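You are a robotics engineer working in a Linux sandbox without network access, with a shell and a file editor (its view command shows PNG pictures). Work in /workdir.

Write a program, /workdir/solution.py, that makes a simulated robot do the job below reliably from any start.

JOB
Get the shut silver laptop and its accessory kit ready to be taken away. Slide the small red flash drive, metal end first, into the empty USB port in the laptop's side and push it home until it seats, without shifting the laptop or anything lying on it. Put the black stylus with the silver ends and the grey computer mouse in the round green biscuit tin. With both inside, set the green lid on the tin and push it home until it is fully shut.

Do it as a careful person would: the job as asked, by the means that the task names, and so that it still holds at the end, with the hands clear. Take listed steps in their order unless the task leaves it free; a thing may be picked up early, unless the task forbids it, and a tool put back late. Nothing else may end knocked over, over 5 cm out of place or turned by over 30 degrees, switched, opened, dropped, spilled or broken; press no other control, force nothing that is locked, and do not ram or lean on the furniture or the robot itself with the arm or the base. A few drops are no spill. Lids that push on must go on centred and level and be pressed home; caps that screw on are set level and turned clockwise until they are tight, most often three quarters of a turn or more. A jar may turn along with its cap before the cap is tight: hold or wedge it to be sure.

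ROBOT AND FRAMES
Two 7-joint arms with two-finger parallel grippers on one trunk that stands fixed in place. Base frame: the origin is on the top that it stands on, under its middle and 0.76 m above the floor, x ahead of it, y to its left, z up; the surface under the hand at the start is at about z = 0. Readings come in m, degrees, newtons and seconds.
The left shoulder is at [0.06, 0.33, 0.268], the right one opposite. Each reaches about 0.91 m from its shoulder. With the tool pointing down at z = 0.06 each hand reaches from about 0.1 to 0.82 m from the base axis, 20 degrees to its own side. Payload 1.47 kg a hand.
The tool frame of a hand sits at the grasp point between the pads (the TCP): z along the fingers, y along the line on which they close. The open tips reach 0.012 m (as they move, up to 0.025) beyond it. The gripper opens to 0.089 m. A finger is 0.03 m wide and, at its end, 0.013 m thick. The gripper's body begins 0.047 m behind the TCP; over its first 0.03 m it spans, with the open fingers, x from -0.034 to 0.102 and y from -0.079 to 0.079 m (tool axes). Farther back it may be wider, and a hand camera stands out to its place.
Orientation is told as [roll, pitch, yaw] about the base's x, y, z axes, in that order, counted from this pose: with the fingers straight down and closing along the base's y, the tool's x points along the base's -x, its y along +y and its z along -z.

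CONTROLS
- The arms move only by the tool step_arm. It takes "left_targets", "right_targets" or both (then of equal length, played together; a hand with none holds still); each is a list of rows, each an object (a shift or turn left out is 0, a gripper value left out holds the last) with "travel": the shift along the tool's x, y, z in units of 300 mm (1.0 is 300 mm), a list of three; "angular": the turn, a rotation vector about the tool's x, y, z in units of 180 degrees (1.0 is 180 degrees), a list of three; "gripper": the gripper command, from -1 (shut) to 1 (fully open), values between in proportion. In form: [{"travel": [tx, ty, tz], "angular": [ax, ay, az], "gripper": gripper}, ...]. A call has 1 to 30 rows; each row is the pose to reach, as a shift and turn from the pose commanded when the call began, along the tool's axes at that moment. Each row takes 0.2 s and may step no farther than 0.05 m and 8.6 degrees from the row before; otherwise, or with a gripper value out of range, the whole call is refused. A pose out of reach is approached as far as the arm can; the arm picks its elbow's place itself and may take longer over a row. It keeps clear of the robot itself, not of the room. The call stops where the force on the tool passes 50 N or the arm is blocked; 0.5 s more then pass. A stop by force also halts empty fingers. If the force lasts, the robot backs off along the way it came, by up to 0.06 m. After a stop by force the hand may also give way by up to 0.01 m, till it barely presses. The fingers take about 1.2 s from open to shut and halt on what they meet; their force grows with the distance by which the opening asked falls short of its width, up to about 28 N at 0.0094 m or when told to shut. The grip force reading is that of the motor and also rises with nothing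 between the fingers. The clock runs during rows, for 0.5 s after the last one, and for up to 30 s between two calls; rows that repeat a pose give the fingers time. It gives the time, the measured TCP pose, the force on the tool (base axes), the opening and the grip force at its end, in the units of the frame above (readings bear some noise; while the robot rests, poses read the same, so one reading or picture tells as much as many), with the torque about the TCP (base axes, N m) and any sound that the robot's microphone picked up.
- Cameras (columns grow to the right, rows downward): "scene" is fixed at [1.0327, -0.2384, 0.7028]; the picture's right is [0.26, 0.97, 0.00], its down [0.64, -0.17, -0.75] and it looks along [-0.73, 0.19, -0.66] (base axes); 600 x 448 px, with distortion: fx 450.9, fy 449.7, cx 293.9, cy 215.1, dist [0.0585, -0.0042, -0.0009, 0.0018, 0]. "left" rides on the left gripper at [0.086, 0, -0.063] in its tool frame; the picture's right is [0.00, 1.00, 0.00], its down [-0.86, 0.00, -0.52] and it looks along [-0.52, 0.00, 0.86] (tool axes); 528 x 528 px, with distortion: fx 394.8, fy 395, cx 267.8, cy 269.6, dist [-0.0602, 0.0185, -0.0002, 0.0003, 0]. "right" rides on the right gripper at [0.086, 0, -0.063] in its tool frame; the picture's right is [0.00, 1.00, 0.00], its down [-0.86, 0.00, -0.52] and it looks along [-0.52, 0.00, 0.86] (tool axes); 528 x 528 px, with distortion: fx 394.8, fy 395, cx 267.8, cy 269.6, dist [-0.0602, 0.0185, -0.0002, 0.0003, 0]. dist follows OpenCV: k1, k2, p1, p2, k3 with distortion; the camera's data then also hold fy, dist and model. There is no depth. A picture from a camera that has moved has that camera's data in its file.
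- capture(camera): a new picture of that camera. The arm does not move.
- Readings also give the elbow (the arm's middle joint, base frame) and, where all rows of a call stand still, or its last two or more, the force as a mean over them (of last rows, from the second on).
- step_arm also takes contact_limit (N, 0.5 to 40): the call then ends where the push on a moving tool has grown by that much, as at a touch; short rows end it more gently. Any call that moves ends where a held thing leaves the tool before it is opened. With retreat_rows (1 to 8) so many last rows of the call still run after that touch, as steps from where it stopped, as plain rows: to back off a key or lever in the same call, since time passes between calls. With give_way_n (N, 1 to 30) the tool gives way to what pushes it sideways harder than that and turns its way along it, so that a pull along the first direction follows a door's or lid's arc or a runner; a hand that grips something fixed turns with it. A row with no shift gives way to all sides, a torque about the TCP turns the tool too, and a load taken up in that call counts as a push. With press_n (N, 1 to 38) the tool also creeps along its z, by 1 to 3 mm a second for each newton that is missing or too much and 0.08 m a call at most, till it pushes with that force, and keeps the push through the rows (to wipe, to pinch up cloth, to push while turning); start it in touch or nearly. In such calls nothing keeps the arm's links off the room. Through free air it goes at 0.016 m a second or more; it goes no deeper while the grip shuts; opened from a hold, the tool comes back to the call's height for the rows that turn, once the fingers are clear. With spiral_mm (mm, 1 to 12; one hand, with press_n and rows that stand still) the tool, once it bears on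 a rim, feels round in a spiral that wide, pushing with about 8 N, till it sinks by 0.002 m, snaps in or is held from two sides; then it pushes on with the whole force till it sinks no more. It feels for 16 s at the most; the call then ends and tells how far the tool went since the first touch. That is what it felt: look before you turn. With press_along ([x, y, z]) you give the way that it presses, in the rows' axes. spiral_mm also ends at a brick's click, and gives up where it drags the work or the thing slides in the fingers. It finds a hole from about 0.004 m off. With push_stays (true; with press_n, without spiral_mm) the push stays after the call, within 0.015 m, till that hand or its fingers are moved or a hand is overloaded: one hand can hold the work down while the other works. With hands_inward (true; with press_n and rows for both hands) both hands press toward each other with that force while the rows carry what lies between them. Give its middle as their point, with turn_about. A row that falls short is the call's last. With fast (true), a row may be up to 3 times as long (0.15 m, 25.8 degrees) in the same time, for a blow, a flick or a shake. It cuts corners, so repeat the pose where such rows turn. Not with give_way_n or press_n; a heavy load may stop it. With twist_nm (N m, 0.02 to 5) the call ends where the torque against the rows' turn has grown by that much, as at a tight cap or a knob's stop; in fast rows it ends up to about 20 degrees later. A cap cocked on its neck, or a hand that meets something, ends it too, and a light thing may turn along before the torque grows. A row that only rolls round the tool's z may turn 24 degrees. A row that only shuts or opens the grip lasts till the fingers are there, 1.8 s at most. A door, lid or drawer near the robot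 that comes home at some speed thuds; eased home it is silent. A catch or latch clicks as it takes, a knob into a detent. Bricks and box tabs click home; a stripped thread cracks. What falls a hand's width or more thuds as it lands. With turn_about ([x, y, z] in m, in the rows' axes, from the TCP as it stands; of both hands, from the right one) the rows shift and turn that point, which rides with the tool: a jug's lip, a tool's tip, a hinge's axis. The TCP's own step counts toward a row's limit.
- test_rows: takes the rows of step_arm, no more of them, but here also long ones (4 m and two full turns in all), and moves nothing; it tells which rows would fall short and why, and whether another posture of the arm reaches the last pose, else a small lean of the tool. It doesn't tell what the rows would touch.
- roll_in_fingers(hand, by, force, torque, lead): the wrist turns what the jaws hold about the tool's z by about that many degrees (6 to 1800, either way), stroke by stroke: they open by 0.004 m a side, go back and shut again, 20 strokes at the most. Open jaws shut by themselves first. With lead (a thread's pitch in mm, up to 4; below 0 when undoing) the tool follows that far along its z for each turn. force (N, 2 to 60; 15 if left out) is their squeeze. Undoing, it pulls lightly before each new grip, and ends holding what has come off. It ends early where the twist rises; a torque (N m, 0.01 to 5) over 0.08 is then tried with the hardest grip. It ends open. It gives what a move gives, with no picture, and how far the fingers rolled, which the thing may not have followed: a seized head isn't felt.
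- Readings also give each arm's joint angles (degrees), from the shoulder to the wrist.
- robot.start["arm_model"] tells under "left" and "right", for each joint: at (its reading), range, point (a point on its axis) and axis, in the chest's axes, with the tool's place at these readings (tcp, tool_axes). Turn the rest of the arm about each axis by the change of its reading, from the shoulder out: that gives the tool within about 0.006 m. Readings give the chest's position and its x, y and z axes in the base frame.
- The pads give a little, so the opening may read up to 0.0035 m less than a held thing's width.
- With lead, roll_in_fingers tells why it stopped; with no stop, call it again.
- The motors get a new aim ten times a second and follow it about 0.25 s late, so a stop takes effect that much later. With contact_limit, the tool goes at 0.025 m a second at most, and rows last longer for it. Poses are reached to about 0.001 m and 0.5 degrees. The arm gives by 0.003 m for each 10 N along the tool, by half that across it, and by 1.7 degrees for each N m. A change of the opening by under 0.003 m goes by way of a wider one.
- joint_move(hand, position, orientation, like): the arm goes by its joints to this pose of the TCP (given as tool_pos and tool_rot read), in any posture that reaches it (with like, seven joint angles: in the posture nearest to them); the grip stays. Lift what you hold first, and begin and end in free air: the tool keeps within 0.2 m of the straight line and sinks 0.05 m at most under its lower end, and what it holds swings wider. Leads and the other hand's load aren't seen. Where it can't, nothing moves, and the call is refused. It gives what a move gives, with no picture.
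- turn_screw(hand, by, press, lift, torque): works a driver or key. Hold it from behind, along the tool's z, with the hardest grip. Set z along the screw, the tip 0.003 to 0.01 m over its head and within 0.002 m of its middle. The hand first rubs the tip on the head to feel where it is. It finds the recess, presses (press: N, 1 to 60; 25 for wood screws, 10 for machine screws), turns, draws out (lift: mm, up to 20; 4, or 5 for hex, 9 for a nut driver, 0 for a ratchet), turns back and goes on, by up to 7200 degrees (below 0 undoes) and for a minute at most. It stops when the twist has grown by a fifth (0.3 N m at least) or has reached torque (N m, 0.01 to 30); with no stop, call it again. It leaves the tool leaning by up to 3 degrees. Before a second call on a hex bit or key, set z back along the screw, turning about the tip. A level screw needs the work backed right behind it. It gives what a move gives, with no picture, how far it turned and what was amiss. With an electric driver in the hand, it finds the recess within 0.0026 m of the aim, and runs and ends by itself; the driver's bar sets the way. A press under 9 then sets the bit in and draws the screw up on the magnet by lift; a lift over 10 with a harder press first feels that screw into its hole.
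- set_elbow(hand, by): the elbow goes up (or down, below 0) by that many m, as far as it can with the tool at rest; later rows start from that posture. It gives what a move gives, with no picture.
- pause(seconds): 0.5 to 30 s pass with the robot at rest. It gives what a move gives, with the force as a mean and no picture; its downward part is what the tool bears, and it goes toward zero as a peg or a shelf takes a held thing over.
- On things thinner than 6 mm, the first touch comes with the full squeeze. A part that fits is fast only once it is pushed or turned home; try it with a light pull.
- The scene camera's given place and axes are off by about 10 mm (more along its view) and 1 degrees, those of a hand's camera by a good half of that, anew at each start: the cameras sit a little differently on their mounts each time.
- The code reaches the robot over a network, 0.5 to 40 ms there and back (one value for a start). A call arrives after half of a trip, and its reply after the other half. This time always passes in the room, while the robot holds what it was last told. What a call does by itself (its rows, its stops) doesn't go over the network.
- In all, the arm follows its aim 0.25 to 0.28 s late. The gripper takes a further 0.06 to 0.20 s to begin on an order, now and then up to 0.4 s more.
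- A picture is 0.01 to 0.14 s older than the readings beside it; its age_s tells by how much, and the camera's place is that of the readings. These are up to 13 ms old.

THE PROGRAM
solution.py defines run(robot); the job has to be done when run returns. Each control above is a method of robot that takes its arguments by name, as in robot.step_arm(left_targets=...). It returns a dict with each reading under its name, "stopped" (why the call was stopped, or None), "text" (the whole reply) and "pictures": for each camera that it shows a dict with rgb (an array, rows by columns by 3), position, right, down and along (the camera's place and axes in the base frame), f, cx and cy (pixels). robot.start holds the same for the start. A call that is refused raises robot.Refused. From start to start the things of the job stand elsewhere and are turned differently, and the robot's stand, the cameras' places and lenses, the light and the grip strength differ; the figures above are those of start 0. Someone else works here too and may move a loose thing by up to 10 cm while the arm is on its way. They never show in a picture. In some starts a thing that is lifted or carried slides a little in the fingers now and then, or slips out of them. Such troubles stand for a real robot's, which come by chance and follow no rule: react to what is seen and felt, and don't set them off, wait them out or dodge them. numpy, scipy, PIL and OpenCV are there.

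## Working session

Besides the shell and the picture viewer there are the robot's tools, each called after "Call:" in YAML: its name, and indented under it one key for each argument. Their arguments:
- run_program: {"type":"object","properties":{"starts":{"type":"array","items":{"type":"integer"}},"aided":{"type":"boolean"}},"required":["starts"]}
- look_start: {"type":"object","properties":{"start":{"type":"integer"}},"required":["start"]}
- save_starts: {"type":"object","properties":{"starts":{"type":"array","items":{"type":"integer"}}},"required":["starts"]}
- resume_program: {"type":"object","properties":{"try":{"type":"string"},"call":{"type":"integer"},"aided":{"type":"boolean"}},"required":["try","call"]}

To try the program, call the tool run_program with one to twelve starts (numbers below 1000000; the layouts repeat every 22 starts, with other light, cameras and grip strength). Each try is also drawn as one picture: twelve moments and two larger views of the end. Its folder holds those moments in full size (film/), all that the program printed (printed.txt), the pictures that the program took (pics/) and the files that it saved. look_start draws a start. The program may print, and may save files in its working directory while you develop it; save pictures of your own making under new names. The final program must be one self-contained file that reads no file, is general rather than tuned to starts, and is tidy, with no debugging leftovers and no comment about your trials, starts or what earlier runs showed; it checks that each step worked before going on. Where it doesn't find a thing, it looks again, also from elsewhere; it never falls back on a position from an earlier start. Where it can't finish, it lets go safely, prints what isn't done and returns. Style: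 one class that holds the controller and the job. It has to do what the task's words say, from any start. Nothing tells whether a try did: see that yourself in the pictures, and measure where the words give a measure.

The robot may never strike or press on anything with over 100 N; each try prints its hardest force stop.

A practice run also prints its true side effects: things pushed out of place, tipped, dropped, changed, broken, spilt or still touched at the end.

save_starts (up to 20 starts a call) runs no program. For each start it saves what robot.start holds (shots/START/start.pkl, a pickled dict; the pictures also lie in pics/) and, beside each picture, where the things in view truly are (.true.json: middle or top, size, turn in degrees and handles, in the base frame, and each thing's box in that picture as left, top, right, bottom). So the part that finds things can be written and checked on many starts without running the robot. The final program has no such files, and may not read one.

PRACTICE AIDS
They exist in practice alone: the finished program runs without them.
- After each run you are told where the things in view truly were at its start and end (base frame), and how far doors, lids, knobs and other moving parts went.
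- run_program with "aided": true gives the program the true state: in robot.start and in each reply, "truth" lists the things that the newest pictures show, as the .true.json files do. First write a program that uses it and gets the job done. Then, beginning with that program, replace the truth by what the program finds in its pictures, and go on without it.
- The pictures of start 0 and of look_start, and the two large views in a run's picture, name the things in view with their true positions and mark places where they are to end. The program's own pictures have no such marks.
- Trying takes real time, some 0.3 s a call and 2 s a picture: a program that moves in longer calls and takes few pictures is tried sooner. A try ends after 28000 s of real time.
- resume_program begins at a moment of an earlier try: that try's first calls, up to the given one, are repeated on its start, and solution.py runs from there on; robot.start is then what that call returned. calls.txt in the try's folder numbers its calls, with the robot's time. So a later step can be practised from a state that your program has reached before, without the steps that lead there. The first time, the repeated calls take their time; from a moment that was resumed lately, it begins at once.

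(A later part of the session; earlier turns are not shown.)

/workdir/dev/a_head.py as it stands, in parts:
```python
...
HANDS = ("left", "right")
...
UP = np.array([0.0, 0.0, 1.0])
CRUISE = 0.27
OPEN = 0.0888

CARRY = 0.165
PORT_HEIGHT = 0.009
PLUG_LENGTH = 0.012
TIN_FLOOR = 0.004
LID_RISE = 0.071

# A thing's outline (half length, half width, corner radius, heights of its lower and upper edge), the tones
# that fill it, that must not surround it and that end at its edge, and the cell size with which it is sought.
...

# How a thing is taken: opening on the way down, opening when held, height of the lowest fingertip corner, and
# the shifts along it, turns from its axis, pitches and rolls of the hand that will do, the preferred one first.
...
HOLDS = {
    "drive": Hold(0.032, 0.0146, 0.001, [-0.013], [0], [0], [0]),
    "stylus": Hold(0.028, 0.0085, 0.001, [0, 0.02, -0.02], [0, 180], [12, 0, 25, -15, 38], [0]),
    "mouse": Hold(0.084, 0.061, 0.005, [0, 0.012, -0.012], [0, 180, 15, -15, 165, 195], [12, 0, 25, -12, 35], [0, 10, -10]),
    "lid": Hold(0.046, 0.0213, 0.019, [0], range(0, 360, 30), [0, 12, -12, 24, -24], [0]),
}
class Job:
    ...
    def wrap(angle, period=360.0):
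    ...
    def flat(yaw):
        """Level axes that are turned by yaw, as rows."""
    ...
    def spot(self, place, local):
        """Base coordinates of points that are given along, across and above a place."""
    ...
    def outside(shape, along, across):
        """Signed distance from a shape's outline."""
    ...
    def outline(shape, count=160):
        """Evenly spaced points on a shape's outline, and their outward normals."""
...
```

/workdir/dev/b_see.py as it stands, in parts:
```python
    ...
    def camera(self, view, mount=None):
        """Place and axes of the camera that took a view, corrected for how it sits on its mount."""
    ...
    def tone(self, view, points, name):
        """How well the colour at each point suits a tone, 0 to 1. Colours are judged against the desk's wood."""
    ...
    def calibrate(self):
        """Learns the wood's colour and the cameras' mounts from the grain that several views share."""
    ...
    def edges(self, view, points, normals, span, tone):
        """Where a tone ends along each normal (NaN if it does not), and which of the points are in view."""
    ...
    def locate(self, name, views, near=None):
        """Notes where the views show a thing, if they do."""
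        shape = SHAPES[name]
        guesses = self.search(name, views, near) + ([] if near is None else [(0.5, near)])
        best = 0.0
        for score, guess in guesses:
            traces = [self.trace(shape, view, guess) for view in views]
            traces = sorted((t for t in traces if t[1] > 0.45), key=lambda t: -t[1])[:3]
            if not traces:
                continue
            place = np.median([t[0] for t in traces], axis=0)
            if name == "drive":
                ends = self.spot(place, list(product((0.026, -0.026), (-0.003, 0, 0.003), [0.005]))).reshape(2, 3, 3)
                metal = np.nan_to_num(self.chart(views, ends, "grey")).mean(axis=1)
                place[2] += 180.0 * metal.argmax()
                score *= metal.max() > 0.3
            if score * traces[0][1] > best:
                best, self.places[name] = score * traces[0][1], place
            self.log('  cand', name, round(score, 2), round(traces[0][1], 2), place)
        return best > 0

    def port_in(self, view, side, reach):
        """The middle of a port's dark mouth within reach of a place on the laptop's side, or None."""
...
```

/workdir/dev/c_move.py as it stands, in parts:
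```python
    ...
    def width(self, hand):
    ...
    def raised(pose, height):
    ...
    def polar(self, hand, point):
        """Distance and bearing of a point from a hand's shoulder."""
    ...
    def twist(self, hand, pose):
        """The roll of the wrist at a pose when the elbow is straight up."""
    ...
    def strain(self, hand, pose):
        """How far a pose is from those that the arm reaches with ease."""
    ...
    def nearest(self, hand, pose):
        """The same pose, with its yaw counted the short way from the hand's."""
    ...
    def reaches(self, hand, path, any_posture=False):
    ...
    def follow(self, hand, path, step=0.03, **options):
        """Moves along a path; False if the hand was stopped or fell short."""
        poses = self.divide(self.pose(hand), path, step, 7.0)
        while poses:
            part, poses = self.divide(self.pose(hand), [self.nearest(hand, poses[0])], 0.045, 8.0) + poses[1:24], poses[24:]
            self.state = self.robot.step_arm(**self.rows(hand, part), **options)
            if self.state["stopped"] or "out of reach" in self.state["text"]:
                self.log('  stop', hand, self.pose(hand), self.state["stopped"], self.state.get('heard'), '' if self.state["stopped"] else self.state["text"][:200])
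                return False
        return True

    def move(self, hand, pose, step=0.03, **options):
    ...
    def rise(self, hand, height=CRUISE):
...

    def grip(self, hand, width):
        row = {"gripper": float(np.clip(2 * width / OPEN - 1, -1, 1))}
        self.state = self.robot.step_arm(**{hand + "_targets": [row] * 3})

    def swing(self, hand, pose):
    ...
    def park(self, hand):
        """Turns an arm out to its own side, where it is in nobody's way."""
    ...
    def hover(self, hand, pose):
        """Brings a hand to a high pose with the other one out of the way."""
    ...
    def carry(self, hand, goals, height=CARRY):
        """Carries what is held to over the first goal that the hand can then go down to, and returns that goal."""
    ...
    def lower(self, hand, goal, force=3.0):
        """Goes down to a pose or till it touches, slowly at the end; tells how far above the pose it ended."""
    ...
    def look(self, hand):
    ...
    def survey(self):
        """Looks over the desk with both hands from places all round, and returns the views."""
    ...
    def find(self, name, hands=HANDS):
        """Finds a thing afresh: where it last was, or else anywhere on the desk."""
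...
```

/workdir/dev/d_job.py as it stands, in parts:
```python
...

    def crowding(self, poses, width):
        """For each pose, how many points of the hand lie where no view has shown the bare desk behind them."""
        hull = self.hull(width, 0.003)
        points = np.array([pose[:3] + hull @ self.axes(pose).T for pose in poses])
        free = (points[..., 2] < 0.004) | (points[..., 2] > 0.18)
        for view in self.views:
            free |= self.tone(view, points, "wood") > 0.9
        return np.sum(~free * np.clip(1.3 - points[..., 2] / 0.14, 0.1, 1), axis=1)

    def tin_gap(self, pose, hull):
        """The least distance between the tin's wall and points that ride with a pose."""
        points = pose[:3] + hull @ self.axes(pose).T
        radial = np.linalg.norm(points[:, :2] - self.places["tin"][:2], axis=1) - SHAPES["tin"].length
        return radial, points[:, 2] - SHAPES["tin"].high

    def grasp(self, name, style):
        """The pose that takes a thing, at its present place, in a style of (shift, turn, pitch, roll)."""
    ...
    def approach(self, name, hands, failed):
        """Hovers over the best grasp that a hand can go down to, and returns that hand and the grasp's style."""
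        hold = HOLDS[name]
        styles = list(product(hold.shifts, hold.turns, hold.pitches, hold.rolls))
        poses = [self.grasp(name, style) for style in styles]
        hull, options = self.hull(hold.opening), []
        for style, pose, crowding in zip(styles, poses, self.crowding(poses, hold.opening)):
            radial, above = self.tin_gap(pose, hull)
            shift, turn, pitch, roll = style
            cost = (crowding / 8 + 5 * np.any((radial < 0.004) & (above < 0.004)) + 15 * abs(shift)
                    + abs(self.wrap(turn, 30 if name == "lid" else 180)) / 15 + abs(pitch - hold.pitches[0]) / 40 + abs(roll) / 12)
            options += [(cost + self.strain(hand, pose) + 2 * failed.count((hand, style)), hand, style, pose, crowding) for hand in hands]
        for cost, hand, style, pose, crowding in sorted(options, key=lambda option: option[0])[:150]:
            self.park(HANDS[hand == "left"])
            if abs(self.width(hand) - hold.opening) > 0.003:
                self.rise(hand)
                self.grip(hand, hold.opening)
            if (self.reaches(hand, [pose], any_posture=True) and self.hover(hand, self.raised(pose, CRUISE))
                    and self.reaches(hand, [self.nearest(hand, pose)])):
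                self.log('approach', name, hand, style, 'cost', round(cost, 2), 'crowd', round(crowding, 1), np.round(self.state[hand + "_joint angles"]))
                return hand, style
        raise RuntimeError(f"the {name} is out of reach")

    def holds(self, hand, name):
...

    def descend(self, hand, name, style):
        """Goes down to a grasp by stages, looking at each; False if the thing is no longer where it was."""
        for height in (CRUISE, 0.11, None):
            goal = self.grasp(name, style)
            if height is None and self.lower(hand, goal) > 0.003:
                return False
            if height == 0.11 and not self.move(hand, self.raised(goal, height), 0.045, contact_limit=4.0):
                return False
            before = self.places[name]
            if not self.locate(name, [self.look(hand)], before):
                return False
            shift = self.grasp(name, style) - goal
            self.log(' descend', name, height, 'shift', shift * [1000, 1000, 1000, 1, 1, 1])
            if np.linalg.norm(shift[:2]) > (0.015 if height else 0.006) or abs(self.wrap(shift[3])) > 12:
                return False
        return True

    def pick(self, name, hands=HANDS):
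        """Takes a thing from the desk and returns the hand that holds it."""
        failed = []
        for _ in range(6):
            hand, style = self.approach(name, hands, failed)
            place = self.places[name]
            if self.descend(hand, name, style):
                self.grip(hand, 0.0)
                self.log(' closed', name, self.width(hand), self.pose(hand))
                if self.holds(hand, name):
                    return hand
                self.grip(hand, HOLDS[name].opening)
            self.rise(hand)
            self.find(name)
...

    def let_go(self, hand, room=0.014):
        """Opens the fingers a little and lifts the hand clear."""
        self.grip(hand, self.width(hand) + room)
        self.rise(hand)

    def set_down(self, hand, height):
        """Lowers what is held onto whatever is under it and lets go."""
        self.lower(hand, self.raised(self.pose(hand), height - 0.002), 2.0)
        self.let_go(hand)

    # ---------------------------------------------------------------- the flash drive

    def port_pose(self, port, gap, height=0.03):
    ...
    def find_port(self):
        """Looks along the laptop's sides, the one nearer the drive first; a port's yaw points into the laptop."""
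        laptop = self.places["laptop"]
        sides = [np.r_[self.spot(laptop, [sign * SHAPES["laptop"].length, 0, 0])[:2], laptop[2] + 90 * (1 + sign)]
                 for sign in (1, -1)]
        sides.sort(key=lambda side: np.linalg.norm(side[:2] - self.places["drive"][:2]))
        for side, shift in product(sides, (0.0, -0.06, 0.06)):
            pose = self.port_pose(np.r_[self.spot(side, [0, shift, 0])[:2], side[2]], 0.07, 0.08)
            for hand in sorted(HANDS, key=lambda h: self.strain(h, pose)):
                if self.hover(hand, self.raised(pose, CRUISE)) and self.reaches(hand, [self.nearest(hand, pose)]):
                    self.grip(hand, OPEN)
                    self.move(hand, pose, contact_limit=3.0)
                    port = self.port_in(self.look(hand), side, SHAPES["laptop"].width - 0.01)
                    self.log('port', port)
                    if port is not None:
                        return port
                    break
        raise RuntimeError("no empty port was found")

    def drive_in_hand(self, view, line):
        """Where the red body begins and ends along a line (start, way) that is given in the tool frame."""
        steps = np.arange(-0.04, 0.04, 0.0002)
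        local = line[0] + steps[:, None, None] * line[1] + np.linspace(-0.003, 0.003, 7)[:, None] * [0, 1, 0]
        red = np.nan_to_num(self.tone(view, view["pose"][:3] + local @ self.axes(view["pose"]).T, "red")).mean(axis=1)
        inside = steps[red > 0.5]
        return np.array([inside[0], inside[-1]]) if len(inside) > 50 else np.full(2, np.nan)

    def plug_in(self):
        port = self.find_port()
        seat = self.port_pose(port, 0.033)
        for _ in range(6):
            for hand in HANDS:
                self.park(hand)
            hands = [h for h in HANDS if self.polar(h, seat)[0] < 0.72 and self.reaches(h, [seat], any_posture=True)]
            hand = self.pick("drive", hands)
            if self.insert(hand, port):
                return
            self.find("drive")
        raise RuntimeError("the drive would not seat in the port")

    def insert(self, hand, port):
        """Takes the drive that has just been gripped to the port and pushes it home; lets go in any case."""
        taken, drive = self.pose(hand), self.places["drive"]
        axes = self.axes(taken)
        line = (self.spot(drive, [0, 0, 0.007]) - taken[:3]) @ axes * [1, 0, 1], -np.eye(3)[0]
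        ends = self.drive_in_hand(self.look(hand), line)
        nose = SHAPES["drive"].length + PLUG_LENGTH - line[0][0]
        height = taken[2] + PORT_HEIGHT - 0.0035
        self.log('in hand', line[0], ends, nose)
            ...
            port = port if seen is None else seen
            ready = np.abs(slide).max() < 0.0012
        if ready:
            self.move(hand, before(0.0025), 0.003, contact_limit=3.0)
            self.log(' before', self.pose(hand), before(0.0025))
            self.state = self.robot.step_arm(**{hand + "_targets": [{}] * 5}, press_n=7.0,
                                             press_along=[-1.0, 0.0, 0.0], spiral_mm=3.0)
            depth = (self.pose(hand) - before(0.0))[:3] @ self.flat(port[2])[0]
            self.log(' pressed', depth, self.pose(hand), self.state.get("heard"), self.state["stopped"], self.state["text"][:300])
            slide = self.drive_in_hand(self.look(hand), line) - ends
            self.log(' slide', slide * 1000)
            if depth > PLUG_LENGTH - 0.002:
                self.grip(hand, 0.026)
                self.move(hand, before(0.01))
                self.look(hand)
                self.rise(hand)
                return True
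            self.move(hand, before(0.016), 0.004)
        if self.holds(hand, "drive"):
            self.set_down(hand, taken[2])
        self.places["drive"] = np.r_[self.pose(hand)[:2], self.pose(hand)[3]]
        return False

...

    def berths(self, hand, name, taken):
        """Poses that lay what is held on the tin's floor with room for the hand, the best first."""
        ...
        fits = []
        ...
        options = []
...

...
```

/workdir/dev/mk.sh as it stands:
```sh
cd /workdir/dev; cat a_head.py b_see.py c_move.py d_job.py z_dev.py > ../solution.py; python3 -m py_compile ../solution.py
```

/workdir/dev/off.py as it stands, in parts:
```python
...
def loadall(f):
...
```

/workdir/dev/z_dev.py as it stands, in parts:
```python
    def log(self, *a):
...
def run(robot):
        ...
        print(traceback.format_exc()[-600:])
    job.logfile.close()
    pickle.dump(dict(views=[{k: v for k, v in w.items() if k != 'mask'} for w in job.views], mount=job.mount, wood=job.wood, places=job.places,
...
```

```bash
cd /workdir/dev; python3 - <<'E'
import re
s=open('a_head.py').read()
a=s.index('# A thing\'s outline'); b=s.index('# How a thing is taken')
s=s[:a]+'''# A thing's outline (half length, half width, corner radius, heights of its lower and upper edge), the tones that
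# fill it, that must not surround it and that end at its edge, the cell size of the search and the score it needs.
Shape = namedtuple("Shape", "length width corner low high fill surround edge cell sure")
SHAPES = {
    "tin": Shape(0.0978, 0.0978, 0.0978, 0.0845, 0.0845, "grey", "grey", "grey", 0.004, 0.15),
    "lid": Shape(0.0995, 0.0995, 0.0995, 0.0055, 0.0155, "green", "green", "green", 0.004, 0.2),
    "laptop": Shape(0.1625, 0.1135, 0.01, 0.007, 0.014, "neutral", "any", "neutral", 0.005, 0.2),
    "mouse": Shape(0.056, 0.0315, 0.03, 0.01, 0.02, "grey", "any", "grey", 0.005, 0.4),
    "stylus": Shape(0.061, 0.0047, 0.002, 0.0045, 0.0045, "black", "any", "neutral", 0.002, 0.36),
    "drive": Shape(0.020, 0.0075, 0.001, 0.001, 0.007, "red", "any", "red", 0.002, 0.36),
}

'''+s[b:]
s=s.replace('PORT_HEIGHT = 0.009','PORT_HEIGHT = 0.0093').replace('CARRY = 0.165','CARRY = 0.165\nLOW = 0.145')
open('a_head.py','w').write(s)
s=open('b_see.py').read()
s=s.replace('[(0.5, near)]','[(0.62, near)]').replace('        best = 0.0\n','        best = shape.sure\n').replace('return best > 0\n','return best > shape.sure\n')
s=s.replace("            self.log('  cand', name, round(score, 2), round(traces[0][1], 2), place)\n","            self.notes.append(f'{score:.2f}/{traces[0][1]:.2f}')\n")
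s=s.replace("        best = shape.sure\n","        best = shape.sure\n        self.notes = []\n").replace("        return best > shape.sure\n","        self.log('  locate', name, best > shape.sure, self.places.get(name), *self.notes)\n        return best > shape.sure\n")
s+='''
    def lid_in_hand(self, view, centre, tilt):
        """Refines the middle of the held lid's upper edge and its tilt about the closing line, in the tool frame."""
        shape, axes = SHAPES["lid"], self.axes(view["pose"])
        points, normals = self.outline(shape)
        lens = (self.camera(view)[0] - view["pose"][:3]) @ axes
        for span in (0.016, 0.008, 0.004):
            turn = Rotation.from_euler("y", -tilt, degrees=True).as_matrix()
            rim, facing = centre + points @ turn.T, normals @ turn.T
            shift = self.edges(view, view["pose"][:3] + rim @ axes.T, facing @ axes.T, span, "green")[0]
            found = np.isfinite(shift)
            if found.sum() < 15:
                return None
            slope = -np.einsum("ni,ni->n", facing, rim - lens) / ((rim - lens) @ turn[:, 2])
            design = np.column_stack([normals[:, :2], slope, slope * points[:, 0]])[found]
            fit = least_squares(lambda x: np.r_[design @ x - shift[found], x * [0.1, 0.1, 0.1, 0.01]], np.zeros(4),
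                                loss="cauchy", f_scale=span / 8, x_scale=[1e-3, 1e-3, 1e-3, 1e-2]).x
            centre, tilt = centre + turn @ fit[:3], tilt + np.degrees(fit[3])
        return centre, tilt
'''
open('b_see.py','w').write(s)

s=open('d_job.py').read()
a=s.index('    def crowding'); b=s.index('    def tin_gap')
s=s[:a]+'''    def crowding(self, name, poses, width):
        """For each pose, how much of the hand lies where no view has shown the bare desk behind it."""
        hull = self.hull(width, 0.003)
        points = np.array([pose[:3] + hull @ self.axes(pose).T for pose in poses])
        points[..., 2] = np.maximum(points[..., 2], 0.003)
        along, across, height = np.moveaxis((points - [*self.places[name][:2], 0]) @ self.flat(self.places[name][2]).T, -1, 0)
        free = (height > 0.18) | (self.outside(SHAPES[name], along, across) < 0.004 + 0.3 * height)
        for view in self.views:
            free |= self.tone(view, points, "wood") > 0.9
        return np.sum(~free * np.interp(height, (0.02, 0.06, 0.12), (3.0, 1.0, 0.1)), axis=1)

'''+s[b:]
s=s.replace("self.crowding(poses, hold.opening)","self.crowding(name, poses, hold.opening)").replace("crowding / 8","crowding / 12")
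a=s.index('    def descend'); b=s.index('    def let_go')
s=s[:a]+'''    def descend(self, hand, name, style):
        """Goes down to a grasp in two stages, looking after each; False if the thing is no longer where it was."""
        for last in (False, True):
            goal = self.grasp(name, style)
            arrived = self.lower(hand, goal) < 0.003 if last else self.move(hand, self.raised(goal, LOW))
            if not arrived or not self.locate(name, [self.look(hand)], self.places[name]):
                return False
            shift = self.grasp(name, style) - goal
            self.log(' descend', name, last, 'shift', shift * [1000, 1000, 1000, 1, 1, 1])
            if np.linalg.norm(shift[:2]) > (0.005 if last else 0.015) or abs(self.wrap(shift[3])) > 12:
                return False
        return True

    def pick(self, name, hands=HANDS):
        """Finds a thing, takes it from the desk and returns the hand that holds it."""
        failed = []
        for _ in range(6):
            self.find(name)
            hand, style = self.approach(name, hands, failed)
            failed.append((hand, style))
            if self.descend(hand, name, style):
                self.grip(hand, 0.0)
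                self.log(' closed', name, self.width(hand), self.pose(hand))
                if self.holds(hand, name):
                    return hand
                self.grip(hand, HOLDS[name].opening)
            self.rise(hand)
        raise RuntimeError(f"the {name} could not be picked up")

'''+s[b:]
s=s.replace("2 * failed.count","0.5 * failed.count")
a=s.index('    def set_down'); b=s.index('    # ---------------------------------------------------------------- the flash')
s=s[:a]+'''    def abandon(self, hand, name, taken, back=True):
        """Sets a thing down if it is still held, where it was taken or right under the hand, and notes its place."""
        if self.holds(hand, name):
            if back:
                self.carry(hand, [taken])
            self.lower(hand, self.raised(self.pose(hand), taken[2] - 0.001), 2.0)
        self.places[name] = np.r_[self.pose(hand)[:2], self.places[name][2] + self.pose(hand)[3] - taken[3]]
        self.let_go(hand)

'''+s[b:]
a=s.index('        for side, shift in product'); b=s.index('    def drive_in_hand')
s=s[:a]+'''        for side, shift in product(sides, (0.0, -0.06, 0.06)):
            pose = np.r_[self.spot(side, [-0.05, shift, 0.115]), side[2], -20.0, 0]
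            for hand in sorted(HANDS, key=lambda h: self.strain(h, pose)):
                if self.hover(hand, self.raised(pose, CRUISE)) and self.reaches(hand, [self.nearest(hand, pose)]):
                    self.grip(hand, OPEN)
                    self.move(hand, self.raised(pose, CARRY))
                    self.move(hand, pose, contact_limit=3.0)
                    port = self.port_in(self.look(hand), side, SHAPES["laptop"].width - 0.01)
                    self.log('port', port)
                    if port is not None:
                        return port
                    break
        raise RuntimeError("no empty port was found")

'''+s[b:]
a=s.index('    def plug_in'); b=s.index('    def insert')
s=s[:a]+'''    def plug_in(self):
        port = self.find_port()
        seat = self.port_pose(port, 0.033)
        for hand in HANDS:
            self.park(hand)
        hands = [h for h in HANDS if self.polar(h, seat)[0] < 0.72 and self.reaches(h, [seat], any_posture=True)]
        if not any(self.insert(self.pick("drive", hands), port) for _ in range(6)):
            raise RuntimeError("the drive would not seat in the port")

'''+s[b:]
s=s.replace('''            if depth > PLUG_LENGTH - 0.002:''','''            if depth > PLUG_LENGTH - (0.004 if "snap" in str(self.state.get("heard")) else 0.0015):''')
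s=s.replace('''self.state["stopped"], self.state["text"][:300])''','''str(self.state["stopped"])[:70], [(k, v) for k, v in self.state.items() if 'went' in k or k == hand + '_mean force'])''')
s=s.replace('''        if self.holds(hand, "drive"):
            self.set_down(hand, taken[2])
        self.places["drive"] = np.r_[self.pose(hand)[:2], self.pose(hand)[3]]
''','''        self.abandon(hand, "drive", taken, back=False)
''')
a=s.index('    def berths')
s=s[:a]+'''    def berths(self, hand, name, taken, body):
        """Poses that lay what is held on the tin's floor with room for the hand, the best first."""
        tin = self.places["tin"]
        hull = np.r_[self.hull(self.width(hand) + 0.012), body]
        fits = []
        for along, across, roll in product(np.arange(-0.03, 0.031, 0.005), np.arange(-0.055, 0.056, 0.005),
                                           (0, 12, -12) if name == "stylus" else (0,)):
            pose = np.r_[tin[:2] + [along, across], taken[2] + TIN_FLOOR + abs(roll) * 0.0003, 0, taken[4], taken[5] + roll]
            radial, above = self.tin_gap(pose, hull)
            room = np.maximum(-radial, above).min()
            fits.append((100 * max(0.012 - room, 0) + abs(roll) / 100, pose, room))
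        least = min(fit[0] for fit in fits)
        fits = [fit for fit in fits if fit[0] < least + 0.6]
        options = []
        for yaw in taken[3] + np.arange(0.0, 360.0, 15.0):
            choices = []
            for cost, pose, room in fits:
                goal = np.r_[self.spot([*tin[:2], yaw], [*(pose[:2] - tin[:2]), pose[2]]), yaw, pose[4:]]
                choices.append((cost + self.clash(name, goal, body), goal, room))
            cost, goal, room = min(choices, key=lambda choice: choice[0])
            turn = abs(self.twist(hand, goal) - self.twist(hand, taken))
            options.append((cost + self.strain(hand, goal) + turn / 500, goal, room))
        options.sort(key=lambda option: option[0])
        self.log('berth', name, round(options[0][0], 2), options[0][1], round(options[0][2], 4))
        return [option[1] for option in options]

    def clash(self, name, goal, body):
        """The cost of laying a thing where it takes the other's room: the stylus belongs at the wall."""
        points = (goal[:3] + body @ self.axes(goal).T - [*self.places["tin"][:2], 0]) * [1, 1, 0]
        if name == "stylus":
            return -25 * np.linalg.norm(points, axis=1).min()
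        along, across, _ = ((self.packed - points.mean(axis=0)) @ self.flat(goal[3]).T).T
        return 80 * max(0.02 - self.outside(SHAPES[name], along, across).min(), 0)

    def lay_in(self, hand, name, taken):
        """Carries what is held to the tin, makes sure where the tin is, and lowers it to the floor."""
        body = (self.spot(self.places[name], self.outline(SHAPES[name], 24)[0]) - taken[:3]) @ self.axes(taken)
        for _ in range(3):
            tin = self.places["tin"]
            goal = self.carry(hand, self.berths(hand, name, taken, body))
            if goal is None or not self.holds(hand, name):
                return False
            if not any(self.move(hand, self.raised(goal, height)) and self.locate("tin", [self.look(hand)], tin)
                       for height in (CARRY, CRUISE)):
                return False
            if np.linalg.norm(self.places["tin"][:2] - tin[:2]) < 0.004:
                self.move(hand, self.raised(goal, LOW))
                left = self.lower(hand, self.raised(goal, goal[2] - 0.001), 2.0)
                self.log(' lowered', left, self.width(hand), goal)
                if left < 0.025 or not self.holds(hand, name):
                    self.packed = (goal[:3] + body @ self.axes(goal).T - [*tin[:2], 0]) * [1, 1, 0]
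                    self.let_go(hand, 0.012)
                    self.look(hand)
                    return True
        return False

    def stow(self, name):
        for _ in range(5):
            hand = self.pick(name)
            taken = self.pose(hand)
            if self.lay_in(hand, name, taken):
                return
            self.abandon(hand, name, taken)
            self.find("tin")
        raise RuntimeError(f"the {name} could not be put in the tin")

    def lid_pose(self, yaw, centre, tilt):
        """The pose at which the held lid sits level and fully home on the tin."""
        pose = np.array([0, 0, 0, yaw, tilt, 0], float)
        pose[:3] = [*self.places["tin"][:2], SHAPES["lid"].high + LID_RISE] - self.axes(pose) @ (centre * [1, 0, 1])
        return pose

    def press_lid(self, hand, taken):
        """Carries the lid that has just been gripped to the tin and presses it home; True once it is shut."""
        centre = ([*self.places["lid"][:2], SHAPES["lid"].high] - taken[:3]) @ self.axes(taken)
        tilt = taken[4]
        first = self.lid_in_hand(self.look(hand), centre, tilt)
        self.log('lid ref', centre, tilt, first)
        goals = [self.lid_pose(yaw, centre, tilt) for yaw in taken[3] + np.arange(0.0, 360.0, 15.0)]
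        goals.sort(key=lambda goal: self.strain(hand, goal) + abs(self.wrap(goal[3] - taken[3])) / 300)
        goal = self.carry(hand, goals)
        for spiral in (4.0, 9.0):
            if goal is None or not self.move(hand, self.raised(goal, goal[2] + 0.03)) or not self.holds(hand, "lid"):
                return False
            now = self.lid_in_hand(self.look(hand), centre, tilt)
            self.log('lid now', now)
            if first and now:
                goal = self.lid_pose(goal[3], centre + now[0] - first[0], tilt + now[1] - first[1])
            self.move(hand, self.raised(goal, goal[2] + 0.02), 0.003, contact_limit=3.0)
            self.move(hand, goal, 0.002, contact_limit=3.0)
            left = self.pose(hand)[2] - goal[2]
            self.log('lid lowered', left, self.pose(hand), goal, self.state[hand + '_ft_force'])
            options = {"spiral_mm": spiral} if left > 0.008 else {}
            self.state = self.robot.step_arm(**{hand + "_targets": [{}] * 10}, press_n=14.0,
                                             press_along=(-UP @ self.axes(goal)).tolist(), **options)
            self.log(' pressed', self.pose(hand) - self.nearest(hand, goal), self.state.get("heard"), str(self.state["stopped"])[:70], [(k, v) for k, v in self.state.items() if 'went' in k or k == hand + '_mean force'])
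            if self.pose(hand)[2] - goal[2] < (0.003 if "snap" in str(self.state.get("heard")) else 0.001):
                return True
        return False

    def shut_tin(self):
        for _ in range(4):
            self.find("tin")
            hand = self.pick("lid")
            taken = self.pose(hand)
            if self.press_lid(hand, taken):
                return self.let_go(hand, 0.02)
            self.abandon(hand, "lid", taken)
        raise RuntimeError("the lid would not shut")

    def run(self):
        views = self.survey()
        self.calibrate()
        for name in SHAPES:
            if not self.locate(name, views):
                self.find(name)
        self.plug_in()
        self.stow("stylus")
        self.stow("mouse")
        self.shut_tin()
'''
open('d_job.py','w').write(s)
s=open('z_dev.py').read()
s=s.replace('''    job.logfile.close()''','''    try:
        c = job.places['laptop'][:2] + [0.0, -0.17]
        hand = 'left' if c[1] > 0 else 'right'
        job.hover(hand, np.array([0.55, c[1], 0.42, 180, 15, 0]))
        job.grip(hand, OPEN)
        job.look(hand)
    except Exception:
        pass
    job.logfile.close()''')
open('z_dev.py','w').write(s)
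s=open('c_move.py').read()
s=s.replace('''self.state["stopped"], self.state.get('heard')''','''str(self.state["stopped"])[:90], self.state.get('heard')''')
s=s.replace('''    def grip(self, hand, width):
''','''    def grip(self, hand, width):
        if width > 0 and abs(self.width(hand) - width) < 0.003:
            return
''')
open('c_move.py','w').write(s)
E
cat > t5.py <<'E'
from off import *
j=loadall('/workdir/runs/016_start0/all.pkl')
for v in j.views[-4:-1]:
    tk=j.views[-4]['pose']; c=(np.array([0.28,0.21,0.0155])-tk[:3])@j.axes(tk)
    print(c*1000,tk[4]); r=j.lid_in_hand(v,c,tk[4]); print(r[0]*1000,r[1])
E
python3 t5.py; sh mk.sh
```

```text
[10.56 -1.15 31.21] -24.1
[11.75  0.43 31.05] -23.727382431029596
[10.56 -1.15 31.21] -24.1
[ 6.08  0.38 33.94] -24.784043546823657
[10.56 -1.15 31.21] -24.1
[ 9.51  0.6  31.89] -18.760454045666723
```

Call:
run_program:
  starts: [45,46,48,51,53,57,61,64]

```text
start 45: the program ran to its end; ended at 588 s after 376 calls; force stops 0; side effects: none; picture: runs/017_start45/film.png
truly, at the start (base frame, m): stylus middle [0.42, -0.522, 0.005], turned -180.0 degrees; computer mouse middle [0.165, -0.528, 0.019], turned -109.0 degrees; biscuit tin middle [0.191, -0.124, 0.043], turned -168.0 degrees; kitchen scale tare button middle [0.503, -0.065, 0.06], slid to -0.0 (shut 0.0, open 0.002); kitchen scale middle [0.589, -0.01, 0.053], turned -90.0 degrees; notebook middle [0.59, -0.01, 0.037], turned 0.0 degrees; laptop lid middle [0.548, -0.05, 0.014], turned to -0.0 degrees (shut 0.0, open 105.0); notebook middle [0.59, -0.01, 0.025], turned 0.0 degrees; laptop middle [0.55, -0.05, 0.007], turned -85.0 degrees; lid middle [0.28, 0.11, 0.017], turned -90.0 degrees; memory card middle [0.625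, -0.202, 0.009], turned 5.0 degrees; memory card middle [0.342, -0.515, 0.001], turned -20.0 degrees; flash drive middle [0.486, -0.32, 0.004], turned -90.0 degrees; mug middle [0.48, -0.61, 0.053], turned 115.0 degrees; stylus middle [0.262, -0.61, 0.005], turned -82.0 degrees; stylus stand middle [0.575, -0.51, 0.025], turned -90.0 degrees
truly, at the end (base frame, m): biscuit tin middle [0.191, -0.124, 0.043], turned -168.0 degrees; folded glasses middle [0.228, 0.67, 0.021], turned -86.0 degrees; kitchen scale tare button middle [0.503, -0.065, 0.06], slid to -0.0 (shut 0.0, open 0.002); memory card middle [0.624, -0.202, 0.009], turned 5.0 degrees; kitchen scale middle [0.589, -0.01, 0.053], turned -90.0 degrees; flash drive middle [0.653, -0.218, 0.009], turned 5.0 degrees; power bank middle [0.315, 0.57, 0.012], turned -90.0 degrees; notebook middle [0.589, -0.01, 0.037], turned 0.0 degrees; laptop lid middle [0.548, -0.05, 0.014], turned to -0.0 degrees (shut 0.0, open 105.0); laptop middle [0.55, -0.05, 0.007], turned -85.0 degrees
truly, parts that move: kitchen scale tare button slides from 0 (shut) to 2 (open) mm: -0 at the start, -0 to -0 on the way, -0 at the end; laptop lid turns from 0 (shut) to 105 (open) degrees: -0 at the start, -0 to -0 on the way, -0 at the end

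start 46: the program ran to its end; ended at 467 s after 277 calls; force stops 0; side effects: none; picture: runs/017_start46/film.png
truly, at the start (base frame, m): stylus middle [0.438, -0.164, 0.005], turned 97.0 degrees; tin top [0.281, 0.082, 0.004], turned -87.0 degrees; computer mouse middle [0.087, -0.175, 0.019], turned 151.0 degrees; biscuit tin middle [0.281, 0.082, 0.043], turned -87.0 degrees; kitchen scale tare button middle [0.503, 0.235, 0.06], slid to -0.0 (shut 0.0, open 0.002); kitchen scale middle [0.589, 0.29, 0.053], turned -90.0 degrees; laptop lid middle [0.548, 0.25, 0.014], turned to -0.0 degrees (shut 0.0, open 105.0); notebook middle [0.59, 0.29, 0.037], turned 0.0 degrees; laptop middle [0.55, 0.25, 0.007], turned -85.0 degrees; notebook middle [0.59, 0.29, 0.025], turned 0.0 degrees; memory card middle [0.342, -0.215, 0.001], turned -20.0 degrees; flash drive middle [0.486, -0.02, 0.004], turned -90.0 degrees; mug middle [0.48, -0.31, 0.053], turned 115.0 degrees; lid middle [0.28, 0.41, 0.017], turned -90.0 degrees; memory card middle [0.625, 0.098, 0.009], turned 5.0 degrees; stylus stand middle [0.575, -0.21, 0.025], turned -90.0 degrees
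truly, at the end (base frame, m): stylus middle [0.238, 0.066, 0.008], turned 130.0 degrees; tin top [0.281, 0.082, 0.004], turned -87.0 degrees; computer mouse middle [0.301, 0.081, 0.023], turned -133.0 degrees; biscuit tin middle [0.281, 0.082, 0.043], turned -87.0 degrees; kitchen scale tare button middle [0.503, 0.235, 0.06], slid to -0.0 (shut 0.0, open 0.002); memory card middle [0.625, 0.098, 0.009], turned 5.0 degrees; kitchen scale middle [0.589, 0.29, 0.053], turned -90.0 degrees; flash drive middle [0.654, 0.082, 0.009], turned 5.0 degrees; notebook middle [0.59, 0.29, 0.037], turned 0.0 degrees; laptop lid middle [0.548, 0.25, 0.014], turned to -0.0 degrees (shut 0.0, open 105.0); laptop middle [0.55, 0.25, 0.007], turned -85.0 degrees; notebook middle [0.59, 0.29, 0.025], turned 0.0 degrees
truly, parts that move: kitchen scale tare button slides from 0 (shut) to 2 (open) mm: -0 at the start, -0 to -0 on the way, -0 at the end; laptop lid turns from 0 (shut) to 105 (open) degrees: -0 at the start, -0 to -0 on the way, -0 at the end; kitchen timer dial turns from 0 (shut) to 355 (open) degrees: 0 at the start, 0 to 0 on the way, 0 at the end
Traceback (most recent call last):
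  File "solution.py", line 874, in run
    job.run()
    ~~~~~~~^^
  File "solution.py", line 862, in run
    self.shut_tin()
    ~~~~~~~~~~~~~^^
  File "solution.py", line 846, in shut_tin
    hand = self.pick("lid")
  File "solution.py", line 641, in pick
    raise RuntimeError(f"the {name} could not be picked up")
RuntimeError: the lid could not be picked up

start 48: the program ran to its end; ended at 471 s after 276 calls; force stops 0; side effects: none; picture: runs/017_start48/film.png
truly, at the start (base frame, m): stylus middle [0.343, 0.005, 0.005], turned -88.0 degrees; computer mouse middle [0.455, -0.281, 0.019], turned -98.0 degrees; biscuit tin middle [0.208, -0.008, 0.043], turned 83.0 degrees; kitchen scale tare button middle [0.503, 0.135, 0.06], slid to -0.0 (shut 0.0, open 0.002); kitchen scale middle [0.589, 0.19, 0.053], turned -90.0 degrees; notebook middle [0.59, 0.19, 0.037], turned 0.0 degrees; laptop lid middle [0.548, 0.15, 0.014], turned to -0.0 degrees (shut 0.0, open 105.0); notebook middle [0.59, 0.19, 0.025], turned 0.0 degrees; laptop middle [0.55, 0.15, 0.007], turned -85.0 degrees; flash drive middle [0.486, -0.12, 0.004], turned -90.0 degrees; lid middle [0.28, 0.31, 0.017], turned -90.0 degrees; memory card middle [0.342, -0.315, 0.001], turned -20.0 degrees; mug middle [0.48, -0.41, 0.053], turned 115.0 degrees; stylus stand middle [0.575, -0.31, 0.025], turned -90.0 degrees; pencil middle [0.669, -0.344, 0.089], turned -9.0 degrees; memory card middle [0.625, -0.002, 0.009], turned 5.0 degrees
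truly, at the end (base frame, m): stylus middle [0.347, -0.002, 0.005], turned -88.0 degrees; tin top [0.207, -0.008, 0.004], turned 83.0 degrees; computer mouse middle [0.455, -0.281, 0.019], turned -98.0 degrees; biscuit tin middle [0.207, -0.008, 0.043], turned 83.0 degrees; kitchen scale tare button middle [0.503, 0.135, 0.06], slid to -0.0 (shut 0.0, open 0.002); memory card middle [0.625, -0.002, 0.009], turned 5.0 degrees; kitchen scale middle [0.589, 0.19, 0.053], turned -90.0 degrees; flash drive middle [0.654, -0.018, 0.009], turned 5.0 degrees; notebook middle [0.59, 0.19, 0.037], turned 0.0 degrees; laptop lid middle [0.548, 0.15, 0.014], turned to -0.0 degrees (shut 0.0, open 105.0); laptop middle [0.55, 0.15, 0.007], turned -85.0 degrees; notebook middle [0.59, 0.19, 0.025], turned 0.0 degrees
truly, parts that move: kitchen scale tare button slides from 0 (shut) to 2 (open) mm: -0 at the start, -0 to -0 on the way, -0 at the end; laptop lid turns from 0 (shut) to 105 (open) degrees: -0 at the start, -0 to -0 on the way, -0 at the end; kitchen timer dial turns from 0 (shut) to 355 (open) degrees: 0 at the start, 0 to 0 on the way, 0 at the end
Traceback (most recent call last):
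  File "solution.py", line 874, in run
    job.run()
    ~~~~~~~^^
  File "solution.py", line 860, in run
    self.stow("stylus")
    ~~~~~~~~~^^^^^^^^^^
  File "solution.py", line 801, in stow
    hand = self.pick(name)
  File "solution.py", line 641, in pick
    raise RuntimeError(f"the {name} could not be picked up")
RuntimeError: the stylus could not be picked up

start 51: the program ran to its end; ended at 485 s after 317 calls; force stops 0; side effects: none; picture: runs/017_start51/film.png
truly, at the start (base frame, m): stylus middle [0.523, -0.151, 0.005], turned -39.0 degrees; tin top [0.24, 0.078, 0.004], turned 101.0 degrees; computer mouse middle [0.032, -0.205, 0.019], turned 70.0 degrees; biscuit tin middle [0.24, 0.078, 0.043], turned 101.0 degrees; kitchen scale tare button middle [0.453, 0.185, 0.06], slid to -0.0 (shut 0.0, open 0.002); kitchen scale middle [0.539, 0.24, 0.053], turned -90.0 degrees; notebook middle [0.54, 0.24, 0.037], turned 0.0 degrees; laptop lid middle [0.498, 0.2, 0.014], turned to -0.0 degrees (shut 0.0, open 105.0); pencil middle [0.619, -0.294, 0.089], turned -9.0 degrees; stylus stand middle [0.525, -0.26, 0.025], turned -90.0 degrees; notebook middle [0.54, 0.24, 0.025], turned 0.0 degrees; flash drive middle [0.436, -0.07, 0.004], turned -90.0 degrees; laptop middle [0.5, 0.2, 0.007], turned -85.0 degrees; mug middle [0.43, -0.36, 0.053], turned 115.0 degrees; pen middle [0.633, -0.322, 0.075], turned 49.0 degrees; marker pen middle [0.647, -0.283, 0.072], turned 37.0 degrees
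truly, at the end (base frame, m): biscuit tin middle [0.236, 0.072, 0.043], turned 100.0 degrees; kitchen scale tare button middle [0.453, 0.185, 0.06], slid to -0.0 (shut 0.0, open 0.002); memory card middle [0.575, 0.048, 0.009], turned 5.0 degrees; flash drive middle [0.604, 0.032, 0.009], turned 5.0 degrees; kitchen scale middle [0.539, 0.24, 0.053], turned -90.0 degrees; notebook middle [0.54, 0.24, 0.037], turned 0.0 degrees; laptop lid middle [0.498, 0.2, 0.014], turned to -0.0 degrees (shut 0.0, open 105.0); notebook middle [0.54, 0.24, 0.025], turned 0.0 degrees; laptop middle [0.5, 0.2, 0.007], turned -85.0 degrees
truly, parts that move: kitchen scale tare button slides from 0 (shut) to 2 (open) mm: -0 at the start, -0 to -0 on the way, -0 at the end; laptop lid turns from 0 (shut) to 105 (open) degrees: -0 at the start, -0 to -0 on the way, -0 at the end; kitchen timer dial turns from 0 (shut) to 355 (open) degrees: 0 at the start, 0 to 0 on the way, 0 at the end
Traceback (most recent call last):
  File "solution.py", line 874, in run
    job.run()
    ~~~~~~~^^
  File "solution.py", line 862, in run
    self.shut_tin()
    ~~~~~~~~~~~~~^^
  File "solution.py", line 845, in shut_tin
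    self.find("tin")
    ~~~~~~~~~^^^^^^^
  File "solution.py", line 549, in find
    raise RuntimeError(f"the {name} was not found")
RuntimeError: the tin was not found

start 53: the program ran to its end; ended at 344 s after 218 calls; force stops 0; side effects: none; picture: runs/017_start53/film.png
truly, at the start (base frame, m): stylus middle [0.576, -0.193, 0.005], turned -48.0 degrees; computer mouse middle [0.073, -0.194, 0.019], turned 179.0 degrees; biscuit tin middle [0.204, 0.061, 0.043], turned -114.0 degrees; kitchen scale tare button middle [0.453, 0.135, 0.06], slid to -0.0 (shut 0.0, open 0.002); kitchen scale middle [0.539, 0.19, 0.053], turned -90.0 degrees; notebook middle [0.54, 0.19, 0.037], turned 0.0 degrees; laptop lid middle [0.498, 0.15, 0.014], turned to -0.0 degrees (shut 0.0, open 105.0); notebook middle [0.54, 0.19, 0.025], turned 0.0 degrees; laptop middle [0.5, 0.15, 0.007], turned -85.0 degrees; memory card middle [0.575, -0.002, 0.009], turned 5.0 degrees; flash drive middle [0.436, -0.12, 0.004], turned -90.0 degrees; lid middle [0.23, 0.31, 0.017], turned -90.0 degrees; memory card middle [0.292, -0.315, 0.001], turned -20.0 degrees; stylus stand middle [0.525, -0.31, 0.025], turned -90.0 degrees; mug middle [0.43, -0.41, 0.053], turned 115.0 degrees; pencil middle [0.619, -0.344, 0.089], turned -9.0 degrees
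truly, at the end (base frame, m): stylus middle [0.576, -0.193, 0.005], turned -48.0 degrees; tin top [0.204, 0.061, 0.004], turned -114.0 degrees; computer mouse middle [0.073, -0.194, 0.019], turned 179.0 degrees; biscuit tin middle [0.204, 0.061, 0.043], turned -114.0 degrees; kitchen scale tare button middle [0.453, 0.135, 0.06], slid to -0.0 (shut 0.0, open 0.002); memory card middle [0.575, -0.002, 0.009], turned 5.0 degrees; charging cord middle [0.323, 0.634, 0.002]; kitchen scale middle [0.539, 0.19, 0.053], turned -90.0 degrees; flash drive middle [0.604, -0.046, 0.004], turned 5.0 degrees; notebook middle [0.54, 0.19, 0.037], turned 0.0 degrees; laptop lid middle [0.498, 0.15, 0.014], turned to -0.0 degrees (shut 0.0, open 105.0); notebook middle [0.54, 0.19, 0.025], turned 0.0 degrees; laptop middle [0.5, 0.15, 0.007], turned -85.0 degrees
truly, parts that move: kitchen scale tare button slides from 0 (shut) to 2 (open) mm: -0 at the start, -0 to -0 on the way, -0 at the end; laptop lid turns from 0 (shut) to 105 (open) degrees: -0 at the start, -0 to -0 on the way, -0 at the end; kitchen timer dial turns from 0 (shut) to 355 (open) degrees: 0 at the start, 0 to 0 on the way, 0 at the end
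Traceback (most recent call last):
  File "solution.py", line 874, in run
    job.run()
    ~~~~~~~^^
  File "solution.py", line 859, in run
    self.plug_in()
    ~~~~~~~~~~~~^^
  File "solution.py", line 697, in plug_in
    raise RuntimeError("the drive would not seat in the port")
RuntimeError: the drive would not seat in the port

start 57: the program ran to its end; ended at 457 s after 290 calls; force stops 0; side effects: none; picture: runs/017_start57/film.png
truly, at the start (base frame, m): stylus middle [0.169, 0.017, 0.005], turned -150.0 degrees; tin top [0.307, 0.209, 0.004], turned -178.0 degrees; computer mouse middle [0.151, -0.206, 0.019], turned 121.0 degrees; biscuit tin middle [0.307, 0.209, 0.043], turned -178.0 degrees; kitchen scale tare button middle [0.503, 0.335, 0.06], slid to -0.0 (shut 0.0, open 0.002); lid middle [0.28, 0.51, 0.017], turned -90.0 degrees; kitchen scale middle [0.589, 0.39, 0.053], turned -90.0 degrees; pencil middle [0.669, -0.144, 0.089], turned -9.0 degrees; notebook middle [0.59, 0.39, 0.037], turned 0.0 degrees; flash drive middle [0.486, 0.08, 0.004], turned -90.0 degrees; notebook middle [0.59, 0.39, 0.025], turned 0.0 degrees; mug middle [0.48, -0.21, 0.053], turned 115.0 degrees; stylus stand middle [0.575, -0.11, 0.025], turned -90.0 degrees; laptop lid middle [0.548, 0.35, 0.014], turned to -0.0 degrees (shut 0.0, open 105.0); pen middle [0.683, -0.172, 0.075], turned 49.0 degrees; memory card middle [0.342, -0.115, 0.001], turned -20.0 degrees
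truly, at the end (base frame, m): stylus middle [0.302, 0.247, 0.009], turned 163.0 degrees; tin top [0.307, 0.209, 0.004], turned -178.0 degrees; computer mouse middle [0.321, 0.197, 0.023], turned -114.0 degrees; biscuit tin middle [0.307, 0.209, 0.043], turned -178.0 degrees; kitchen scale tare button middle [0.503, 0.335, 0.06], slid to -0.0 (shut 0.0, open 0.002); memory card middle [0.625, 0.198, 0.009], turned 5.0 degrees; kitchen scale middle [0.589, 0.39, 0.053], turned -90.0 degrees; flash drive middle [0.654, 0.182, 0.009], turned 5.0 degrees; notebook middle [0.59, 0.39, 0.037], turned 0.0 degrees; laptop lid middle [0.548, 0.35, 0.014], turned to -0.0 degrees (shut 0.0, open 105.0); laptop middle [0.55, 0.35, 0.007], turned -85.0 degrees; notebook middle [0.59, 0.39, 0.025], turned 0.0 degrees
truly, parts that move: kitchen scale tare button slides from 0 (shut) to 2 (open) mm: -0 at the start, -0 to -0 on the way, -0 at the end; laptop lid turns from 0 (shut) to 105 (open) degrees: -0 at the start, -0 to -0 on the way, -0 at the end; kitchen timer dial turns from 0 (shut) to 355 (open) degrees: 0 at the start, 0 to 0 on the way, 0 at the end
Traceback (most recent call last):
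  File "solution.py", line 874, in run
    job.run()
    ~~~~~~~^^
  File "solution.py", line 862, in run
    self.shut_tin()
    ~~~~~~~~~~~~~^^
  File "solution.py", line 846, in shut_tin
    hand = self.pick("lid")
  File "solution.py", line 641, in pick
    raise RuntimeError(f"the {name} could not be picked up")
RuntimeError: the lid could not be picked up

start 61: the program ran to its end; ended at 490 s after 415 calls; force stops 0; side effects: none; picture: runs/017_start61/film.png
truly, at the start (base frame, m): stylus middle [0.507, -0.067, 0.005], turned 43.0 degrees; computer mouse middle [0.058, -0.186, 0.019], turned -30.0 degrees; biscuit tin middle [0.173, 0.007, 0.043], turned 99.0 degrees; kitchen scale tare button middle [0.453, 0.285, 0.06], slid to -0.0 (shut 0.0, open 0.002); pencil middle [0.619, -0.194, 0.089], turned -9.0 degrees; pen middle [0.633, -0.222, 0.075], turned 49.0 degrees; marker pen middle [0.647, -0.183, 0.072], turned 37.0 degrees; pen middle [0.669, -0.178, 0.075], turned -132.0 degrees; stylus stand middle [0.525, -0.16, 0.025], turned -90.0 degrees; pencil middle [0.682, -0.205, 0.089], turned 170.0 degrees; kitchen scale middle [0.539, 0.34, 0.053], turned -90.0 degrees; pen middle [0.659, -0.226, 0.075], turned 111.0 degrees; mug middle [0.43, -0.26, 0.053], turned 115.0 degrees; flash drive middle [0.436, 0.03, 0.004], turned -90.0 degrees; laptop lid middle [0.498, 0.3, 0.014], turned to -0.0 degrees (shut 0.0, open 105.0); notebook middle [0.54, 0.34, 0.037], turned 0.0 degrees
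truly, at the end (base frame, m): stylus middle [0.214, 0.011, 0.009], turned 71.0 degrees; tin top [0.173, 0.007, 0.004], turned 99.0 degrees; computer mouse middle [0.172, 0.032, 0.023], turned 169.0 degrees; biscuit tin middle [0.173, 0.007, 0.043], turned 99.0 degrees; kitchen scale tare button middle [0.453, 0.285, 0.06], slid to -0.0 (shut 0.0, open 0.002); memory card middle [0.575, 0.148, 0.009], turned 5.0 degrees; flash drive middle [0.604, 0.132, 0.009], turned 5.0 degrees; kitchen scale middle [0.539, 0.34, 0.053], turned -90.0 degrees; notebook middle [0.54, 0.34, 0.037], turned 0.0 degrees; laptop lid middle [0.498, 0.3, 0.014], turned to -0.0 degrees (shut 0.0, open 105.0); notebook middle [0.54, 0.34, 0.025], turned 0.0 degrees; laptop middle [0.5, 0.3, 0.007], turned -85.0 degrees
truly, parts that move: kitchen scale tare button slides from 0 (shut) to 2 (open) mm: -0 at the start, -0 to -0 on the way, -0 at the end; laptop lid turns from 0 (shut) to 105 (open) degrees: -0 at the start, -0 to -0 on the way, -0 at the end; kitchen timer dial turns from 0 (shut) to 355 (open) degrees: 0 at the start, 0 to 0 on the way, 0 at the end
Traceback (most recent call last):
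  File "solution.py", line 874, in run
    job.run()
    ~~~~~~~^^
  File "solution.py", line 862, in run
    self.shut_tin()
    ~~~~~~~~~~~~~^^
  File "solution.py", line 846, in shut_tin
    hand = self.pick("lid")
  File "solution.py", line 641, in pick
    raise RuntimeError(f"the {name} could not be picked up")
RuntimeError: the lid could not be picked up

start 64: the program ran to its end; ended at 452 s after 292 calls; force stops 0; side effects: none; picture: runs/017_start64/film.png
truly, at the start (base frame, m): stylus middle [0.187, -0.223, 0.005], turned -119.0 degrees; tin top [0.162, 0.024, 0.004], turned -90.0 degrees; computer mouse middle [0.459, -0.246, 0.019], turned 27.0 degrees; biscuit tin middle [0.162, 0.024, 0.043], turned -90.0 degrees; kitchen scale tare button middle [0.503, 0.135, 0.06], slid to -0.0 (shut 0.0, open 0.002); kitchen scale middle [0.589, 0.19, 0.053], turned -90.0 degrees; laptop lid middle [0.548, 0.15, 0.014], turned to -0.0 degrees (shut 0.0, open 105.0); flash drive middle [0.486, -0.12, 0.004], turned -90.0 degrees; notebook middle [0.59, 0.19, 0.037], turned 0.0 degrees; memory card middle [0.342, -0.315, 0.001], turned -20.0 degrees; laptop middle [0.55, 0.15, 0.007], turned -85.0 degrees; notebook middle [0.59, 0.19, 0.025], turned 0.0 degrees; lid middle [0.28, 0.31, 0.017], turned -90.0 degrees; mug middle [0.48, -0.41, 0.053], turned 115.0 degrees; memory card middle [0.625, -0.002, 0.009], turned 5.0 degrees; stylus stand middle [0.575, -0.31, 0.025], turned -90.0 degrees
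truly, at the end (base frame, m): stylus middle [0.13, -0.002, 0.009], turned -76.0 degrees; tin top [0.162, 0.024, 0.004], turned -90.0 degrees; computer mouse middle [0.176, 0.019, 0.023], turned 26.0 degrees; biscuit tin middle [0.162, 0.024, 0.043], turned -90.0 degrees; folded glasses middle [0.228, 0.87, 0.021], turned -86.0 degrees; power bank middle [0.315, 0.77, 0.012], turned -90.0 degrees; kitchen scale tare button middle [0.503, 0.135, 0.06], slid to -0.0 (shut 0.0, open 0.002); memory card middle [0.625, -0.002, 0.009], turned 5.0 degrees; kitchen scale middle [0.589, 0.19, 0.053], turned -90.0 degrees; flash drive middle [0.654, -0.018, 0.009], turned 5.0 degrees; notebook middle [0.59, 0.19, 0.037], turned 0.0 degrees; laptop lid middle [0.548, 0.15, 0.014], turned to -0.0 degrees (shut 0.0, open 105.0); charging cord middle [0.373, 0.634, 0.002]; laptop middle [0.55, 0.15, 0.007], turned -85.0 degrees; notebook middle [0.59, 0.19, 0.025], turned 0.0 degrees
truly, parts that move: kitchen scale tare button slides from 0 (shut) to 2 (open) mm: -0 at the start, -0 to -0 on the way, -0 at the end; laptop lid turns from 0 (shut) to 105 (open) degrees: -0 at the start, -0 to -0 on the way, -0 at the end; kitchen timer dial turns from 0 (shut) to 355 (open) degrees: 0 at the start, 0 to 0 on the way, 0 at the end
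Traceback (most recent call last):
  File "solution.py", line 874, in run
    job.run()
    ~~~~~~~^^
  File "solution.py", line 862, in run
    self.shut_tin()
    ~~~~~~~~~~~~~^^
  File "solution.py", line 846, in shut_tin
    hand = self.pick("lid")
  File "solution.py", line 641, in pick
    raise RuntimeError(f"the {name} could not be picked up")
RuntimeError: the lid could not be picked up
```

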